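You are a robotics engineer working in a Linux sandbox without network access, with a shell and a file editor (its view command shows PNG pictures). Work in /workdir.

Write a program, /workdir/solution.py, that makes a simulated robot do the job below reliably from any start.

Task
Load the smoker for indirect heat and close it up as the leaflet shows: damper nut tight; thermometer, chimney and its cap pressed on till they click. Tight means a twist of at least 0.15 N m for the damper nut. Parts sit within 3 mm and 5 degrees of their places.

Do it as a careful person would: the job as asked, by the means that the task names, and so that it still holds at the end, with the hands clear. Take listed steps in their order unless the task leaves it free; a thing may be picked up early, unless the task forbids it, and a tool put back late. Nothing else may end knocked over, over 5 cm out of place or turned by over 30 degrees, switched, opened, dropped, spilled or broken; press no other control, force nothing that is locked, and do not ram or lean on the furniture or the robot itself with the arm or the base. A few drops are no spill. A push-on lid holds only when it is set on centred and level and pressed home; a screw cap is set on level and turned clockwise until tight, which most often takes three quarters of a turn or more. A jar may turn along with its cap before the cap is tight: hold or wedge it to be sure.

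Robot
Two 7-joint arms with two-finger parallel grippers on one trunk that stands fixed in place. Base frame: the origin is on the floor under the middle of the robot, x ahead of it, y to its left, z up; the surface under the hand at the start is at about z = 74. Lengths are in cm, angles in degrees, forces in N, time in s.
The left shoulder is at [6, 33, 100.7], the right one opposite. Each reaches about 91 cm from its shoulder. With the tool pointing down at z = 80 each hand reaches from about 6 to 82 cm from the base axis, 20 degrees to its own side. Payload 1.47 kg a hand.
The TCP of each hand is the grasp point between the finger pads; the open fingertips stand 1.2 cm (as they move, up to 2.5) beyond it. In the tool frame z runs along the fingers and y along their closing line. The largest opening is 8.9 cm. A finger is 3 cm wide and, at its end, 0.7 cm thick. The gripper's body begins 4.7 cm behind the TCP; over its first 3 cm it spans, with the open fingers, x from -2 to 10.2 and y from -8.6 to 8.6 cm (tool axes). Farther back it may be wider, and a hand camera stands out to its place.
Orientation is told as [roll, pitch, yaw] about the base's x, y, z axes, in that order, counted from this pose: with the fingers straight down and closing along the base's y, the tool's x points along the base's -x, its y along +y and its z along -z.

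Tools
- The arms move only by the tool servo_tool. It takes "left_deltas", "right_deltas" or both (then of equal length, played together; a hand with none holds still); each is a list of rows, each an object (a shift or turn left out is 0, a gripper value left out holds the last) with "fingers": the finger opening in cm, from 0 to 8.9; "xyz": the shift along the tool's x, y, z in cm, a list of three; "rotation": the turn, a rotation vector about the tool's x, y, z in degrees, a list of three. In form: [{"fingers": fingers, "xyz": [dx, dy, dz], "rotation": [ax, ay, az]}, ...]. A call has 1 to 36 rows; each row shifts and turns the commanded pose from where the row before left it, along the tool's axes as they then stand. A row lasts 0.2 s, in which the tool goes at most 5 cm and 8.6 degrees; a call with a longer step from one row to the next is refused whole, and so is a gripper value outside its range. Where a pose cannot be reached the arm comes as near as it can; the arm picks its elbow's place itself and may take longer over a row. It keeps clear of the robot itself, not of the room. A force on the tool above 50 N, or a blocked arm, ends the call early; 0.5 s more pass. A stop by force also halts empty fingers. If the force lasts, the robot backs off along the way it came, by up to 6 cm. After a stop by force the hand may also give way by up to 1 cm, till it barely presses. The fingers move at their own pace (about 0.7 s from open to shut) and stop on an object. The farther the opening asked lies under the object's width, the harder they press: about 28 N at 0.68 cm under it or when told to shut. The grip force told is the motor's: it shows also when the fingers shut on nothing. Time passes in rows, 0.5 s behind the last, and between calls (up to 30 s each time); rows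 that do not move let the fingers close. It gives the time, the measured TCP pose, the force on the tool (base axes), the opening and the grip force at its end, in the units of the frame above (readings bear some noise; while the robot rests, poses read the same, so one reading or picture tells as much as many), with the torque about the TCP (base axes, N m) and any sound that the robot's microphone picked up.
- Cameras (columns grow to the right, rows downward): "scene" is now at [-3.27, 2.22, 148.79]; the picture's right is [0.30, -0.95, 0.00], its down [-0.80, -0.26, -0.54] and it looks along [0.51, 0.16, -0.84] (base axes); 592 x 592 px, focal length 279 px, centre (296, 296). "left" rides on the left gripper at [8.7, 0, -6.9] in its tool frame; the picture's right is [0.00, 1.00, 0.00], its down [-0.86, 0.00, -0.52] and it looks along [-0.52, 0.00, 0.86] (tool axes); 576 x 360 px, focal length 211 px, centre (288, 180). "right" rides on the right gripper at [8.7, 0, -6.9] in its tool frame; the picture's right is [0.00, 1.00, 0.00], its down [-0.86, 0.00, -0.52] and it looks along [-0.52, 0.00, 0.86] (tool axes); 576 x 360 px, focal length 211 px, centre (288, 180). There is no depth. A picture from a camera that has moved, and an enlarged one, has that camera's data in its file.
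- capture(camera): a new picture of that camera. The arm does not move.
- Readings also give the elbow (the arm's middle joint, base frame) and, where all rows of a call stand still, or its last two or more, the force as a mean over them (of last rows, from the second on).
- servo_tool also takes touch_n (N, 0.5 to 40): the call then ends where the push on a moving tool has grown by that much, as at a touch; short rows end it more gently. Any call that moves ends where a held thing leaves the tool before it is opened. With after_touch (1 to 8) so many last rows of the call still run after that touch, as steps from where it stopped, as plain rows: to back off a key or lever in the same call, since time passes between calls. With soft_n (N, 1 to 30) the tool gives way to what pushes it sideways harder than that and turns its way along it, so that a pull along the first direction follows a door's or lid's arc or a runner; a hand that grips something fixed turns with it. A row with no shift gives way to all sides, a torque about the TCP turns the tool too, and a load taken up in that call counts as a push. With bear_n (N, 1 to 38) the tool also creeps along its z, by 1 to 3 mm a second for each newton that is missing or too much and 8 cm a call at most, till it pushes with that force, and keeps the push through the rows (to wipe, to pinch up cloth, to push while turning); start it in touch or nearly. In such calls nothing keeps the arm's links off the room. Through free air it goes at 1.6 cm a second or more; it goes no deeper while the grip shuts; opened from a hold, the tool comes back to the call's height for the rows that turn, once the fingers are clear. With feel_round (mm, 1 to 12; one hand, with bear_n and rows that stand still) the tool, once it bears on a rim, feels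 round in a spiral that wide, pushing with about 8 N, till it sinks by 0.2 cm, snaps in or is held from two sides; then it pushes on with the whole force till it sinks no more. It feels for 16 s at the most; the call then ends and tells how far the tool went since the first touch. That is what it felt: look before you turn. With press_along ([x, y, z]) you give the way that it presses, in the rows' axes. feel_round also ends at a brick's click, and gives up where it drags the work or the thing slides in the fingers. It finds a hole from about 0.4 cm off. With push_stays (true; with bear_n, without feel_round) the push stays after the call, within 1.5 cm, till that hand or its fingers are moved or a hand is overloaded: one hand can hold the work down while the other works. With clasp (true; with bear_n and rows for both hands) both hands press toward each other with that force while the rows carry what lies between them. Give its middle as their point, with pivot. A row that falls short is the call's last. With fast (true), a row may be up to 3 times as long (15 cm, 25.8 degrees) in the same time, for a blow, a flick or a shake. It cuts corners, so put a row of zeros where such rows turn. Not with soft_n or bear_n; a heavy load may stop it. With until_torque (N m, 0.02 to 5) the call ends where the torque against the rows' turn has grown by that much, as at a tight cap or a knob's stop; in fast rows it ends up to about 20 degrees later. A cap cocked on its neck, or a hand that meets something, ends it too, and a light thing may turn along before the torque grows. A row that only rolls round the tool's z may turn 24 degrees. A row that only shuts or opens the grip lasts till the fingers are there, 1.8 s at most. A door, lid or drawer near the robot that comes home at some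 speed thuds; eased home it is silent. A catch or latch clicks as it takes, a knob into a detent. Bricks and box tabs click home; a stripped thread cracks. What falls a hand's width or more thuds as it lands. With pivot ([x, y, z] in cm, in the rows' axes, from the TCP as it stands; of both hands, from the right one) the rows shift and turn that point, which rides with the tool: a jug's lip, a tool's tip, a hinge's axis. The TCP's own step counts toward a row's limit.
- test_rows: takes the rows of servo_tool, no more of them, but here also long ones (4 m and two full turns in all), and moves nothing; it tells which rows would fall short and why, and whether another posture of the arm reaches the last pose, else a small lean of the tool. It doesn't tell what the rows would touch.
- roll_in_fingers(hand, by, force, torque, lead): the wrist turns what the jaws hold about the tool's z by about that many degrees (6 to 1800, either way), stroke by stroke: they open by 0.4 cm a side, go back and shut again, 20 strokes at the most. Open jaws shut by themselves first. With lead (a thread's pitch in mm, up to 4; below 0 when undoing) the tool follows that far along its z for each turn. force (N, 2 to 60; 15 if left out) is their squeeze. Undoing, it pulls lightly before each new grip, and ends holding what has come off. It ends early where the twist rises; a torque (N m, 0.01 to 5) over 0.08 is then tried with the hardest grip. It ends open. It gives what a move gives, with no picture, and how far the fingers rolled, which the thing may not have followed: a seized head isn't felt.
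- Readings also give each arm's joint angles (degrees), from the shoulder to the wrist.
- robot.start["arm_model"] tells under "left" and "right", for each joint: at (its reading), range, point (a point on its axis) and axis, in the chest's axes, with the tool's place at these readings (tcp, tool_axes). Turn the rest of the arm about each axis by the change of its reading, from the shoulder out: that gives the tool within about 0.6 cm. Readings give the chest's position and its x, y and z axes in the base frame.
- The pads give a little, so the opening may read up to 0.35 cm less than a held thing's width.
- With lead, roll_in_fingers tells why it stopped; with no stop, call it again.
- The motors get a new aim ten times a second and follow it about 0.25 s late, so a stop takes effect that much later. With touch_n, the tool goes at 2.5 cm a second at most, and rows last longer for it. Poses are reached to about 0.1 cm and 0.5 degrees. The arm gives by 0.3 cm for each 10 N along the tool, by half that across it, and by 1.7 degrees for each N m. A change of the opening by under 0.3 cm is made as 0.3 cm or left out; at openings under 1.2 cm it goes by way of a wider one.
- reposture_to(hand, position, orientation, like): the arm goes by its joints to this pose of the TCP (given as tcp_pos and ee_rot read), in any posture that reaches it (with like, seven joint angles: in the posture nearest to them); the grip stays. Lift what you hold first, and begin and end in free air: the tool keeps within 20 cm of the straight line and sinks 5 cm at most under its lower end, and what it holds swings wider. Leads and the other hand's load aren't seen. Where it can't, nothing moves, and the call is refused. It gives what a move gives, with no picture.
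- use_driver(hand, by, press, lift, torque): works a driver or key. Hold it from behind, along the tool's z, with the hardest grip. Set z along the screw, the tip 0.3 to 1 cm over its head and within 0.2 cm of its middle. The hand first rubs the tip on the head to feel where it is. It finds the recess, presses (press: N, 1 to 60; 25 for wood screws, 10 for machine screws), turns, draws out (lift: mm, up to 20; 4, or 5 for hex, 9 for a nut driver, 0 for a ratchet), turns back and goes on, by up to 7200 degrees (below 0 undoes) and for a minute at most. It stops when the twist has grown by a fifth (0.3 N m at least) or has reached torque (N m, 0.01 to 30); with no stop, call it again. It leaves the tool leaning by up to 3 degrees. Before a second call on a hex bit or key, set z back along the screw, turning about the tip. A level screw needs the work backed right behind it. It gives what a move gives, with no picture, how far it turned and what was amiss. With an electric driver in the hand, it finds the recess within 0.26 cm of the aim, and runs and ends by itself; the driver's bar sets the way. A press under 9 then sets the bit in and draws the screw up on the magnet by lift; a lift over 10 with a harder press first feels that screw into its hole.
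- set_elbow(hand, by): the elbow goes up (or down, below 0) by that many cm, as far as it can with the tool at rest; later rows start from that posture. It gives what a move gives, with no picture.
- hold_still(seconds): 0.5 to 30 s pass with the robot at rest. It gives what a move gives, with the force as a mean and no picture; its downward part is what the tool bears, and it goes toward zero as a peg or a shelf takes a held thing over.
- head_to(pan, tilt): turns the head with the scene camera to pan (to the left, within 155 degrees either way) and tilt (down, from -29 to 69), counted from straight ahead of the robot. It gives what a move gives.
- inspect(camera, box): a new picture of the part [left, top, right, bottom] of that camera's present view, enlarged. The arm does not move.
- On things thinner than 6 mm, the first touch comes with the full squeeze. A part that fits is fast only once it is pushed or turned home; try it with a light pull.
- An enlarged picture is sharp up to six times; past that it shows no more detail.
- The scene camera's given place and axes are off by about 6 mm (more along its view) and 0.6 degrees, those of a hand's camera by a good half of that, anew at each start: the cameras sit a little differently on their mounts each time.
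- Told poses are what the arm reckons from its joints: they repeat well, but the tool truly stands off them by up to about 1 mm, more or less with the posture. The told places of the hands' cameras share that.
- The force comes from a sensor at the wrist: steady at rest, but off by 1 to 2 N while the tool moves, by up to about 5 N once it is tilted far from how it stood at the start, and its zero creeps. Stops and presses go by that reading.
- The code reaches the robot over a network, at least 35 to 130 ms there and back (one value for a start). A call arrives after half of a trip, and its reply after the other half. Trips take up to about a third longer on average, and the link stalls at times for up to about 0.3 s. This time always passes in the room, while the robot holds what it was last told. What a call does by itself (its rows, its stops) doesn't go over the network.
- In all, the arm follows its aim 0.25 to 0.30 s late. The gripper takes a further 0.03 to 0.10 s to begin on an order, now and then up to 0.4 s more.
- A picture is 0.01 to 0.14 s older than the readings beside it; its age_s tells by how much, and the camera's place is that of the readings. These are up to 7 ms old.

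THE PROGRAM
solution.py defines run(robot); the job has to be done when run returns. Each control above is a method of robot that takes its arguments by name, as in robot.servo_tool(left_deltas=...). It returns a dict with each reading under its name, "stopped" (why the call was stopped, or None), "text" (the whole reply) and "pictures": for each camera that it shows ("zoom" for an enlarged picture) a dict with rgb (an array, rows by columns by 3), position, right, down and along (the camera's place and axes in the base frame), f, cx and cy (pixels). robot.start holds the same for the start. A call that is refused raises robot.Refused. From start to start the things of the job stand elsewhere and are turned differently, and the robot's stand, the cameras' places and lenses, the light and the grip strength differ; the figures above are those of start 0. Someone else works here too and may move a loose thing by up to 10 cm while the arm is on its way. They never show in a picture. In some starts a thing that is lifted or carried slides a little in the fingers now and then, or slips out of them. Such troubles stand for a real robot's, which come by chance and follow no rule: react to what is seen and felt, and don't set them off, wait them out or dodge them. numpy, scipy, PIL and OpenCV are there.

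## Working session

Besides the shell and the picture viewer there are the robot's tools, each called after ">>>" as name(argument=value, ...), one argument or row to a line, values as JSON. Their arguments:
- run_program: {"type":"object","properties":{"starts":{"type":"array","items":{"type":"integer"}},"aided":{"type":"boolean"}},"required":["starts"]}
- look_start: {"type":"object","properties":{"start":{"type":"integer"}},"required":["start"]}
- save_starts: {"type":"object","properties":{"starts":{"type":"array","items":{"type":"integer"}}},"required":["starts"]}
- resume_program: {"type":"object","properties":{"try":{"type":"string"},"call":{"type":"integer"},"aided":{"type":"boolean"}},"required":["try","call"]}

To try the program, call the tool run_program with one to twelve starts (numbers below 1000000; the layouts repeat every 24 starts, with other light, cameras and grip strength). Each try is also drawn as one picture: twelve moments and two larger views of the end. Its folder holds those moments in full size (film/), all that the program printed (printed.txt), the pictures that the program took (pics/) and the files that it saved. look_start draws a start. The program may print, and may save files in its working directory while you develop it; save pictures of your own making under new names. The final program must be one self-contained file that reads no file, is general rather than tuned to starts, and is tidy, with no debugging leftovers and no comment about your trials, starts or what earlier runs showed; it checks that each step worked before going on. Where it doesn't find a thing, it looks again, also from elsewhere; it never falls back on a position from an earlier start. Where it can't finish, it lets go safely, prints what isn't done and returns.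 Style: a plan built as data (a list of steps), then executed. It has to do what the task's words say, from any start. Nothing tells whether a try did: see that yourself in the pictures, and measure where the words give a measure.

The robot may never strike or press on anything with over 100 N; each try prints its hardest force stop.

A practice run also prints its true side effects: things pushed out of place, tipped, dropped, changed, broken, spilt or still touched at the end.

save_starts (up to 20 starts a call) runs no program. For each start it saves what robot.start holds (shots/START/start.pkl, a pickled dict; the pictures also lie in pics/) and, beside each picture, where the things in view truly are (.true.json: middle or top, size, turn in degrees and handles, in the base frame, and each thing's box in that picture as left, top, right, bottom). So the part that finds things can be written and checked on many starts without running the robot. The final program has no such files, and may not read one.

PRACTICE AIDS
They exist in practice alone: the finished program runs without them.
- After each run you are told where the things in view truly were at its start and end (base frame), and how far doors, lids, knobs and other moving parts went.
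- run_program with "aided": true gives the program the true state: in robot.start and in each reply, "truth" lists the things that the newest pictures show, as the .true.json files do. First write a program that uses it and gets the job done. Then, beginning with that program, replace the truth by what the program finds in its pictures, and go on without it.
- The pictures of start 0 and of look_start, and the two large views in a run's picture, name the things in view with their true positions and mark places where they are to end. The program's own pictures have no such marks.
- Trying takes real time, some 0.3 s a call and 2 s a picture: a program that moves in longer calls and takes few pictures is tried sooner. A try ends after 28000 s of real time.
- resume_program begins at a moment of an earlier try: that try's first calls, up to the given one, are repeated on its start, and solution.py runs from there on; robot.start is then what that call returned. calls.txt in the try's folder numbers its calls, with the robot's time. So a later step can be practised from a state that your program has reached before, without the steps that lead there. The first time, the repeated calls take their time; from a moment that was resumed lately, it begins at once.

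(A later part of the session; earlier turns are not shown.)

```bash
cd /workdir; wc -l src/*; ls dev; ls
```

```text
   26 src/00_head.py
  201 src/10_geometry.py
  226 src/20_models.py
  477 src/30_vision.py
  144 src/40_arm.py
  184 src/50_planning.py
  497 src/60_job.py
 1755 total
base0.py
benches.pkl
build.py
e1.py
fake.py
fit.py
geo.py
hook.py
known
leaf.py
leaf2.py
leaf3.py
leaf4.py
leaf5.py
lg.sh
m_box.py
m_lid.py
m_rest.py
mont.py
off.py
p1.py
p2.py
p2.sh
p3.py
par_box.pkl
smalltruth.py
sol.py
t1.py
t2.py
t3.py
t4.py
t5.py
t6.py
t7.py
t8.py
x0.py
dev
pics
runs
shots
solution.py
src
start0
```

```bash
cd /workdir; cat src/00_head* src/10_geometry* src/20_models*
```

```text
"""Load the smoker for indirect heat and close it up as its leaflet shows.

The hand cameras survey the bench, and models of the parts are fitted to the edges in their
pictures. PLAN, at the end of this file, lists the steps. Each step looks at its part again, picks
a grip that suits both ends of the way, sets the part in under force control and checks the result.
Lengths are in cm, angles in degrees and forces in N; a pose is a 4 x 4 matrix.
"""
from dataclasses import dataclass, field
from functools import cached_property, lru_cache
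from itertools import product
from typing import Callable, NamedTuple

import cv2
import numpy as np
from scipy.linalg import block_diag
from scipy.ndimage import gaussian_filter1d, maximum_filter1d
from scipy.spatial import ConvexHull
from scipy.spatial.transform import Rotation

TABLE = 74.0
HANDS = {"left": 1, "right": -1}
BOTH = (1, -1)


class Setback(Exception):
    """An attempt went wrong in a way that a fresh look and another attempt may mend."""
# ---------------------------------------------------------------------------------------- geometry

def frame(x=0.0, y=0.0, z=0.0, yaw=0.0):
    c, s = np.cos(np.radians(yaw)), np.sin(np.radians(yaw))
    return np.array([[c, -s, 0, x], [s, c, 0, y], [0, 0, 1, z], [0, 0, 0, 1.0]])


def turn(x=0.0, y=0.0, z=0.0):
    """The pose turned by a rotation vector."""
    pose = np.eye(4)
    pose[:3, :3] = cv2.Rodrigues(np.radians([x, y, z]))[0]
    return pose


def twist(motion):
    """The pose of a shift and a rotation vector; the inverse of motion_of."""
    return frame(*motion[:3]) @ turn(*motion[3:])


def motion_of(pose):
    return np.r_[pose[:3, 3], Rotation.from_matrix(pose[:3, :3]).as_rotvec(degrees=True)]


def inverse(pose):
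    return np.linalg.inv(pose)


def apply(pose, points):
    return np.asarray(points) @ pose[:3, :3].T + pose[:3, 3]


def raised(pose, by):
    return frame(z=by) @ pose


def length(vectors):
    return np.linalg.norm(vectors, axis=-1)


def unit(vectors):
    return vectors / (length(vectors)[..., None] + 1e-12)


def angle_between(a, b):
    return np.degrees(np.arccos(np.clip(np.sum(unit(a) * unit(b), axis=-1), -1, 1)))


def yaw_of(pose):
    return np.degrees(np.arctan2(pose[..., 1, 0] - pose[..., 0, 1], pose[..., 0, 0] + pose[..., 1, 1]))


def tilt_of(pose):
    return np.degrees(np.arccos(np.clip(pose[..., 2, 2], -1, 1)))


def gap(a, b):
    """The distance and the angle between two poses."""
    motion = motion_of(inverse(a) @ b)
    return length(motion[:3]), length(motion[3:])


def between(a, b, share):
    motion = motion_of(inverse(a) @ b)
    return a @ twist(share * motion)


def spread_out(poses, points):
    """The points as they stand at each of the poses, as arrays of x, y and z."""
    return np.moveaxis(poses[:, :3, :3].astype(np.float32) @ points.T.astype(np.float32)
                       + poses[:, :3, 3:].astype(np.float32), 1, 0)


def block(x0, x1, y0, y1, z0, z1):
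    return np.array(list(product((x0, x1), (y0, y1), (z0, z1))), float)


def circle(radius, z, x=0.0, y=0.0, sides=32):
    a = np.arange(sides) * 2 * np.pi / sides
    return np.c_[x + radius * np.cos(a), y + radius * np.sin(a), np.full(sides, z)]


def cylinder(radius, z0, z1, x=0.0, y=0.0, sides=32):
    return np.vstack([circle(radius, z, x, y, sides) for z in (z0, z1)])


def oblong(half_x, half_y, z, radius=0.0):
    """A level rectangle with rounded corners, as a closed line."""
    arc = np.linspace(0, 90, 7) if radius else np.array([45.0])
    a = np.radians(np.concatenate([arc + 90 * k for k in range(4)]))
    sx, sy = np.repeat([1, -1, -1, 1], len(arc)), np.repeat([1, 1, -1, -1], len(arc))
    return np.c_[sx * (half_x - radius) + radius * np.cos(a),
                 sy * (half_y - radius) + radius * np.sin(a), np.full(len(a), z)]


def rod(start, end, radius):
    axis = unit(np.subtract(end, start, dtype=float))
    across = unit(np.cross(axis, (0, 0, 1) if abs(axis[2]) < 0.9 else (1, 0, 0)))
    ring = circle(radius, 0, sides=12) @ np.array([across, np.cross(axis, across), axis])
    return np.vstack([ring + start, ring + end])


def walls(section):
    """Four mitred walls round a rectangle, from the (half x, half y, z) corners of their section."""
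    return [np.array([[x * (s if end else t), y * (t if end else s), z] for x, y, z in section for t in BOTH])
            for s in BOTH for end in (True, False)]


def lump(half_x, half_y, half_z, round_up, round_about):
    """A superellipsoid that stands on z = 0."""
    def power(t, e):
        return np.sign(t) * np.abs(t) ** e
    u, v = np.meshgrid(np.radians(np.arange(0, 360, 15)), np.radians(np.arange(-80, 81, 20)))
    girth = power(np.cos(v), round_up)
    return np.stack([half_x * girth * power(np.cos(u), round_about), half_y * girth * power(np.sin(u), round_about),
                     half_z * (1 + power(np.sin(v), round_up))], axis=-1).reshape(-1, 3)


def skin(solid, spacing):
    """Points all over the surface of a convex solid."""
    points = []
    for a, b, c in solid[ConvexHull(solid).simplices]:
        n = int(max(length(b - a), length(c - a), length(c - b)) / spacing * 1.5) + 1
        i, j = np.triu_indices(n + 1)
        points.append(a + np.outer(i / n, b - a) + np.outer((j - i) / n, c - a))
    points = np.vstack([solid] + points)
    return points[np.unique(np.round(points / spacing), axis=0, return_index=True)[1]]


class Shape:
    """Convex solids, with closed lines (marks) on their level faces where holes and dials show."""

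    CREASE = np.cos(np.radians(38))

    def __init__(self, solids, marks=(), spacing=0.3):
        self.solids = solids
        self.corners = np.vstack(solids)
        self.middle = (self.corners.min(0) + self.corners.max(0)) / 2
        self.radius = length(self.corners - self.middle).max()
        self.balls = np.array([[*s.mean(0), length(s - s.mean(0)).max()] for s in solids])
        self.planes, edges = [], []
        for solid in solids:
            hull = ConvexHull(solid)
            faces = hull.equations
            self.planes.append(faces[np.unique(faces.round(4), axis=0, return_index=True)[1]])
            for i, corner in product(range(len(faces)), range(3)):
                j = hull.neighbors[i, corner]
                if j > i and faces[i, :3] @ faces[j, :3] < 0.99995:
                    edges.append((*solid[np.delete(hull.simplices[i], corner)], faces[i, :3], faces[j, :3]))
        for mark in marks:
            facing = (0, 0, 1.0 if mark[0, 2] > 0 else -1.0)
            edges += [(a, b, facing, facing) for a, b in zip(mark, np.roll(mark, 1, axis=0))]
        a, b, face_a, face_b = np.array(edges).transpose(1, 0, 2)
        counts = np.maximum(np.round(length(b - a) / spacing), 1).astype(int)
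        edge = np.repeat(np.arange(len(a)), counts)
        share = np.concatenate([(np.arange(n) + 0.5) / n for n in counts])[:, None]
        self.points = a[edge] * (1 - share) + b[edge] * share
        self.along, self.span = unit(b - a)[edge], (length(b - a) / counts)[edge]
        self.face_a, self.face_b = face_a[edge], face_b[edge]
        bend = np.sum(self.face_a * self.face_b, axis=1)
        self.sharp = (bend < self.CREASE) | (bend == 1)

    def hides(self, points, eye):
        """Which of the points this shape hides from the eye."""
        hidden = np.zeros(len(points), bool)
        rays, to_balls = eye - points, self.balls[None, :, :3] - points[:, None]
        share = np.clip(np.einsum("psk,pk->ps", to_balls, rays) / np.sum(rays ** 2, axis=1)[:, None], 0, 1)
        near = length(to_balls - share[..., None] * rays[:, None]) < self.balls[:, 3]
        for planes, close in zip(self.planes, near.T):
            index = np.flatnonzero(close & ~hidden)
            if len(index):
                a = points[index] @ planes[:, :3].T + planes[:, 3] + 0.02
                b = planes[:, :3] @ eye + planes[:, 3] + 0.02
                crossing = a / (a - b + 1e-12)
                enter = np.where(a > 0, np.where(b >= 0, 9, crossing), 0).max(1)
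                leave = np.where((a <= 0) & (b > 0), crossing, 1).min(1)
                hidden[index] = enter < leave
        return hidden

    def outline(self, eye):
        """The edge points that show from the eye, their directions and the length each stands for."""
        rays = eye - self.points
        front_a, front_b = np.sum(rays * self.face_a, axis=1) > 0, np.sum(rays * self.face_b, axis=1) > 0
        index = np.flatnonzero((front_a != front_b) | (self.sharp & front_a & front_b))
        index = index[~self.hides(self.points[index], eye)]
        grazing = unit(np.cross(self.face_a[index] + self.face_b[index], rays[index]))
        along = np.where(self.sharp[index, None], self.along[index], grazing)
        seen_length = np.abs(np.sum(self.along[index] * np.cross(unit(np.cross(rays[index], along)),
                                                                  unit(rays[index])), axis=1))
        return self.points[index], along, self.span[index] * seen_length

    @cached_property
    def hull(self):
        return self.corners[ConvexHull(self.corners).vertices]

    @cached_property
    def hull_planes(self):
        return ConvexHull(self.hull).equations

    @cached_property
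    def surface(self):
        return np.vstack([skin(solid, max(0.4, self.radius / 12)) for solid in self.solids])
# ------------------------------------------------------------------------------------------ models

DOWN = np.diag([-1.0, 1, -1, 1])     # the tool with its fingers down, closing along y


class Hold(NamedTuple):
    """A family of grips on a part: the pads close on one of the points, along its y unless spun."""
    points: tuple                 # best first
    width: float
    squeeze: float                # the opening asked lies this far under the width
    depths: tuple                 # how far the fingertips pass the point, best first
    pitches: tuple = (0,)         # turns of the tool about the closing line
    rolls: tuple = (0,)           # turns of the tool about its x
    spins: tuple = (0,)           # turns of the grip about the part's z
    slant: float = 0.0            # how the faces that are gripped lean about the tool's x
    sides: tuple = (0,)           # how far beside the middle of the pads the point lies
    squares: bool = True          # whether the pads undo a roll by turning the part to face them


@dataclass(eq=False)
class Kind:
    name: str
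    shape: Shape
    tone: tuple = (0, 0, 0)       # log brightness, log red/green and log blue/green against the bench
    fold: int = 1                 # how often it looks the same in one turn about z; 0 if it is round
    flips: tuple = (np.eye(4),)   # other turns that leave it the same
    rests: tuple = (np.eye(4),)   # how it may lie on a level surface, upright first
    mistakes: tuple = (np.eye(4),)    # poses that a first search may take for its own
    details: Shape = None         # the features that tell those apart
    hollow: Shape = None          # what stands in the gripper's way, where that is less than the shape
    holds: tuple = ()
    may_drop: float = 0.0         # how far over its place it may be let go if the fingers find no room

    @cached_property
    def symmetries(self):
        turns = self.fold or 24
        return np.array([flip @ frame(yaw=360 * k / turns) for flip in self.flips for k in range(turns)])

    @property
    def small(self):
        return self.shape.radius < 4


def lying(shape, tilt):
    """The pose of a shape that is tilted and rests on z = 0, with its middle over the origin."""
    pose = turn(y=tilt) @ frame(*-shape.middle)
    return raised(pose, -apply(pose, shape.corners)[:, 2].min())


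def upside_down(height, about="y"):
    return frame(z=height) @ turn(**{about: 180})


def vent_holes(x, z):
    return [circle(0.55, z, x + dx, dy, 16) for dx, dy in ((1.6, 0), (-1.6, 0), (0, 1.6), (0, -1.6))]


def firebox_shape():
    lip = walls([(14.05, 9.55, 11.1), (14.05, 9.55, 12.3), (13.85, 9.35, 12.3), (13.65, 9.15, 11.9), (13.65, 9.15, 11.1)])
    body = walls([(13.5 - t, 9 - t, z) for t in (0, 0.3) for z in (2.5, 11.5)])
    rails = [block(-13.2, 13.2, 8.1 * s, 8.7 * s, 9.5, 9.8) for s in BOTH]
    guides = [np.array([[x * t, y * s, z] for y in (7.4, 8.7)
                        for x, z in ((0.2, 3), (0.6, 3), (0.6, 9.3), (0.4, 9.3), (0.2, 8.6))]) for s in BOTH for t in BOTH]
    floor, ring = block(-13.2, 13.2, -8.7, 8.7, 2.5, 3), cylinder(2.42, 6.1, 6.6, 16.3)
    return Shape(lip + body + rails + guides + [floor, ring], [circle(2.1, 6.6, 16.3)], spacing=0.4)


def lid_shape():
    body = np.vstack([oblong(13.5, 9, 0), oblong(13.5, 9, 1.2), oblong(12.35, 7.85, 6.2)])
    stud, socket = cylinder(0.3, 6.2, 8.3, -7.5, 0, 16), cylinder(0.9, 6.2, 8.2, 6.6, -4.2)
    collar = np.vstack([cylinder(1.6, 6.2, 7.35, 8.8, 4), circle(1.46, 7.5, 8.8, 4)])
    handle = block(-0.9, 0.9, -5, 5, 8.8, 10.4)
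    marks = vent_holes(-7.5, 6.2) + [circle(0.28, 8.2, 6.6, -4.2, 12), circle(1.35, 7.5, 8.8, 4)]
    return Shape([body, stud, socket, collar, handle], marks)


def basket_shape():
    rim = walls([(5.4 - t, 7.75 - t, z) for t in (0, 0.3) for z in (0, 2.2)])
    dividers = [block(-0.11, 0.11, -7.45, 7.45, 0, 1.6)] + [block(-5.1, 5.1, y - 0.11, y + 0.11, 0, 1.6) for y in (2.5, -2.5)]
    return Shape(rim + dividers + [block(-5.3, 5.3, -7.6, 7.6, 0, 0.3), block(-0.1, 0.1, -1.6, 1.6, 1, 6)])


def stick_shape():
    return Shape([np.vstack([block(-1.2, 1.2, -4.5, 4.5, 0.15, 2.25), block(-1.05, 1.05, -4.5, 4.5, 0, 2.4)])])


def grate_shape():
    bars = [rod((1.41 * k, -8.3, 0.31), (1.41 * k, 8.3, 0.31), 0.16) for k in range(-9, 10)]
    sides = [rod((-13, 8.36 * s, 0.2), (13, 8.36 * s, 0.2), 0.19) for s in BOTH]
    handle = [rod((0, -2.4, 3.57), (0, 2.4, 3.57), 0.22)] + [rod((0, 3 * s, 0.3), (0, 3 * s, 3), 0.22) for s in BOTH]
    return Shape(bars + sides + handle, spacing=0.8)


def cap_shape():
    hat = np.vstack([cylinder(2.4, 1.95, 2.76), circle(0.48, 3.6)])
    return Shape([cylinder(1.55, 0, 0.96), cylinder(1.96, 0.96, 1.17), cylinder(1.24, 1.17, 1.95), hat])


def steps(first, last, step):
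    return tuple(sorted(np.arange(first, last + step / 2, step), key=abs))


PIPE_LENGTH = 5.3
SHAPES = {
    "board": Shape([block(-12.2, 12.2, -2.75, 2.75, 0, 0.8), cylinder(0.9, 0.8, 3, 3),
                    *(cylinder(0.24, 0.8, 1.8, x, sides=12) for x in (-2.9, -9.25))]),
    "briquette": Shape([lump(2.12, 2.12, 1.4, 0.69, 0.47)]),
    "meat": Shape([lump(2.85, 6, 2, 0.58, 0.63)]),
    "baffle": Shape([block(-0.12, 0.12, -8, 8, 0, 6.4), block(-1.3, 1.3, -4.7, 4.7, 0, 0.3)]),
    "pan": Shape([np.vstack([oblong(5.4, 7.75, 4.2, 1.2), oblong(4.9, 7.3, 0, 1)])], [oblong(5.28, 7.63, 4.2, 1.1)]),
    "grate": grate_shape(),
    "cup": Shape([cylinder(1.96, 0, 4.5), cylinder(2.35, 2.24, 2.66)], [circle(1.8, 4.5)]),
    "damper": Shape([cylinder(2.64, 0, 0.8, sides=12)], vent_holes(0, 0.8) + [circle(0.37, 0.8, sides=12)]),
    "nut": Shape([cylinder(0.75, 0, 0.55), cylinder(1.3, 0.55, 1.6)], [circle(0.3, 1.6, sides=12)]),
    "thermometer": Shape([cylinder(0.22, 0, 2.05, sides=12), cylinder(1.95, 2.05, 2.9), cylinder(2.15, 2.9, 3.1)],
                         [circle(1.89, 3.1)]),
    "pipe": Shape([cylinder(1.95, 0, PIPE_LENGTH)], [circle(1.65, 0), circle(1.65, PIPE_LENGTH)]),
    "cap": cap_shape(),
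}
HALF_TURN = (frame(), frame(yaw=180))
LEANS, ANY_PITCH, ANY_SIDE = steps(-30, 30, 10), steps(-165, 180, 15), (0, 0.9, -0.9)

# The bench, with its origin in the middle of its top: the shelf and leaflet over it, and what stands round it.
OVERHANG = [block(21.9, 32.8, -22.4, 22.4, 15.5, 16.9),
            np.vstack([block(22.7, 32.8, -21, 21, 17, 17), block(32, 32.8, -21, 21, 47, 47)])]
BENCH_EDGES = walls([(32.8 + t, 49 + t, 0) for t in (-0.3, 0.6)])
SURROUNDINGS = Kind("surroundings", Shape([
    block(32.8, 60, -120, 120, 0, 90), block(-18, 12, 55.5, 80, 0, 6.5), block(13, 33, 66, 120, 0, 32),
    block(-33, 13, 77, 120, 0, 16), block(10, 24, -120, -55, 0, 20)], spacing=50))
PILLARS = Kind("pillars of the arms", Shape([cylinder(8, 0, 110, 6, 33 * s, 12) for s in BOTH], spacing=50))

BENCH = Kind("bench", Shape([block(-32.8, 32.8, -49, 49, -3, 0), *OVERHANG], spacing=1.0))
BOARD = Kind("fittings board", SHAPES["board"], (0, 0.25, -0.3), mistakes=HALF_TURN,
             details=Shape([cylinder(0.9, 0.8, 3, 3)]))
FIREBOX = Kind("firebox", firebox_shape(), (-1.2, 0, 0.05), mistakes=HALF_TURN,
               details=Shape([cylinder(2.42, 6.1, 6.6, 16.3)], [circle(2.1, 6.6, 16.3)]))
BASKET = Kind("charcoal basket", basket_shape(), (0.2, 0, 0.06), fold=2,
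              holds=[Hold([(0, 0, 5)], 0.27, 1, (1.5, 1, 0.6), LEANS, spins=(90,))])
BRIQUETTE = Kind("briquette", SHAPES["briquette"], (-1.0, 0, 0.06), fold=4, may_drop=2,
                 holds=[Hold([(0, 0, 1.4)], 4.28, 0.45, (0.4, 0.1, -0.2), LEANS, steps(-18, 18, 6), squares=False)])
STICK = Kind("hickory stick", stick_shape(), (-0.05, 0.21, -0.29), fold=2, may_drop=1.2,
             holds=[Hold([(0, y, 1.2) for y in (0, 1.8, -1.8, 3.6, -3.6)], 2.4, 1, (0.7, 0.3, -0.1), LEANS, steps(-24, 24, 8), (90,))])
PAN = Kind("drip pan", SHAPES["pan"], (0.4, 0, 0.08), fold=2,
           hollow=Shape(walls([(5.3 - t, 7.65 - t, z) for t in (0, 0.2) for z in (0, 4.2)])),
           holds=[Hold([(5.22 * s, 0, 3.2)], 0.27, 1, (1.3, 0.8, 0.4), LEANS, spins=(90,), slant=-5 * s) for s in BOTH])
BAFFLE = Kind("heat baffle", SHAPES["baffle"], (-0.1, 0, 0.04), fold=2,
              holds=[Hold([(0, y, 5.4) for y in steps(-4, 4, 2)], 0.27, 1, (1.5, 1, 0.5), LEANS, steps(-12, 12, 6), (90,))])
GRATE = Kind("cooking grate", SHAPES["grate"], (-0.1, 0, 0.02), fold=2,
             mistakes=[frame(1.41 * k) for k in range(-2, 3)], details=Shape(SHAPES["grate"].solids[-3:]),
             holds=[Hold([(0, 0, 3.57)], 0.5, 1, (1.4, 1), LEANS, spins=(90,))])
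MEAT = Kind("brisket", SHAPES["meat"], (-0.63, 0.55, -0.03), fold=2, may_drop=0.3,
            holds=[Hold([(0, y, 2) for y in steps(-1, 1, 1)], 5.72, 0.3, (1.4, 1, 0.6), LEANS, steps(-18, 18, 6), (90,),
                        squares=False)])
LID = Kind("lid", lid_shape(), (-0.75, 0.62, 0.03), mistakes=HALF_TURN,
           holds=[Hold([(0, 0, 9.6)], 1.8, 2, (1.5, 1), LEANS, spins=(90, 270))])
CUP = Kind("grease cup", SHAPES["cup"], (-0.6, 0, 0.03), fold=0,
           holds=[Hold([(0, 0, 3.9)], 3.92, 0.45, (1, 0.7, 0.4, 0), ANY_PITCH)])
DAMPER = Kind("vent damper", SHAPES["damper"], (-0.2, 0, 0.04), fold=4,
              holds=[Hold([(0, 0, 0.4)], 5.1, 0.6, (0.25, 0.05, -0.15), steps(-40, 40, 10), spins=(15, 45, 75), sides=ANY_SIDE)])
NUT = Kind("damper nut", SHAPES["nut"], (-0.45, 0.2, -0.75), fold=0, rests=(frame(), lying(SHAPES["nut"], 50)),
           holds=[Hold([(0, 0, 1.1)], 2.58, 0.6, (0.65, 0.3, 0), ANY_PITCH, sides=ANY_SIDE)])
THERMOMETER = Kind("thermometer", SHAPES["thermometer"], (0.15, 0, 0.03), fold=0,
                   rests=(frame(), lying(SHAPES["thermometer"], 49)),
                   holds=[Hold([(0, 0, 2.7)], 4.3, 1, (0.9, 0.6, 0.3), ANY_PITCH)])
PIPE = Kind("chimney pipe", SHAPES["pipe"], (-0.25, 0, 0.05), fold=0, flips=(frame(), upside_down(PIPE_LENGTH)),
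            rests=(frame(), lying(SHAPES["pipe"], 90)),
            holds=[Hold([(0, 0, 3.6), (0, 0, 2.7)], 3.9, 1, (1.2, 0.6, 0.2), ANY_PITCH)])
CAP = Kind("chimney cap", SHAPES["cap"], (-0.86, 0, 0.03), fold=0, rests=(frame(), lying(SHAPES["cap"], 66)),
           holds=[Hold([(0, 0, 2.35)], 4.75, 1, (1, 0.7, 0.4), ANY_PITCH)])


@dataclass(eq=False)
class Thing:
    kind: Kind
    pose: np.ndarray
    support: float = 0.0          # how well its edges showed when it was last fitted
    base: "Thing" = None          # what it has been put in or on

    @property
    def middle(self):
        return apply(self.pose, self.kind.shape.middle)


# The gripper, in the tool frame.

def fingertip(opening):
    """How far the fingertips stand beyond the TCP."""
    return np.sqrt(5.5 ** 2 - (opening / 2 - 0.86) ** 2) - 2.96


def finger_solids(opening):
    tip, half = fingertip(opening), opening / 2
    swing = np.arcsin((half - 0.9) / 5.5) + np.radians(23)
    knuckle = np.array([3.5 + 5.1 * np.sin(swing), -9.1 + 5.1 * np.cos(swing)])
    disc = circle(0.62, 0, sides=8)[:, :2]
    pad = [(half + y, tip - z) for y, z in ((0, 0), (0.7, 0), (1.4, 1.2), (1.4, 3.9), (0, 4.3))]
    links = [*pad[3:], (half + 2.5, tip - 5), *(disc + (half + 2.6, tip - 6.1)), *(disc + knuckle), (3.5, -9.1)]
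    return [np.array([[x * width, y * side, z] for y, z in section for x in BOTH])
            for section, width in ((pad, 1.5), (links, 1.3)) for side in BOTH]


def finger_edges(opening):
    """Points on the outline of the fingers as the hand camera sees it, and the directions there."""
    tip, half = fingertip(opening), opening / 2
    lines = np.array([((-1, half, tip - 0.2), (1, half, tip - 0.2)), ((-1.37, half, tip - 0.4), (-1.37, half, tip - 3.6)),
                      ((1.36, half + 0.25, tip), (1.36, half + 0.5, tip)),
                      ((1.5, half + 0.78, tip - 0.3), (1.5, half + 0.78, tip - 1.1))])
    start, end = np.concatenate([lines, lines * (1, -1, 1)]).transpose(1, 0, 2)
    return np.linspace(start, end, 8).reshape(-1, 3), np.tile(unit(end - start), (8, 1))


@lru_cache
def finger_points(opening):
    """Points on the fingers, and coarser ones on the rest of the hand."""
    solids = finger_solids(opening)
    return (np.vstack([skin(solid, 0.3) for solid in solids[:2]]),
            np.vstack([skin(solid, 1.0) for solid in solids[2:]] + [HAND_POINTS]))


PALM = np.vstack([block(-2.4, 2.4, -4.2, 4.2, -4.4, -4.4), block(-3.7, 3.7, -5.2, 5.2, -7, -7)])
HAND_SOLIDS = [PALM, block(-3.7, 3.7, -5.2, 5.2, -15.4, -7), block(-5.7, -3.3, -1.8, 1.8, -11.7, -8),
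               np.vstack([block(7.4, 10.9, -1.5, 1.5, -9.8, -7.4), block(8.8, 9.9, -1.5, 1.5, -6.4, -6.4),
                          block(3, 3, -1.5, 1.5, -14, -9)]),
               cylinder(4.7, -30, -15.4, sides=16)]
HAND_POINTS = np.vstack([skin(solid, spacing) for solid, spacing in zip(HAND_SOLIDS, (1, 2, 1.2, 1, 3.5))])
CAMERA_MOUNT = np.array([[0, -0.8557, -0.5174, 8.67], [1, 0, 0, 0], [0, -0.5174, 0.8557, -6.9], [0, 0, 0, 1]])
```

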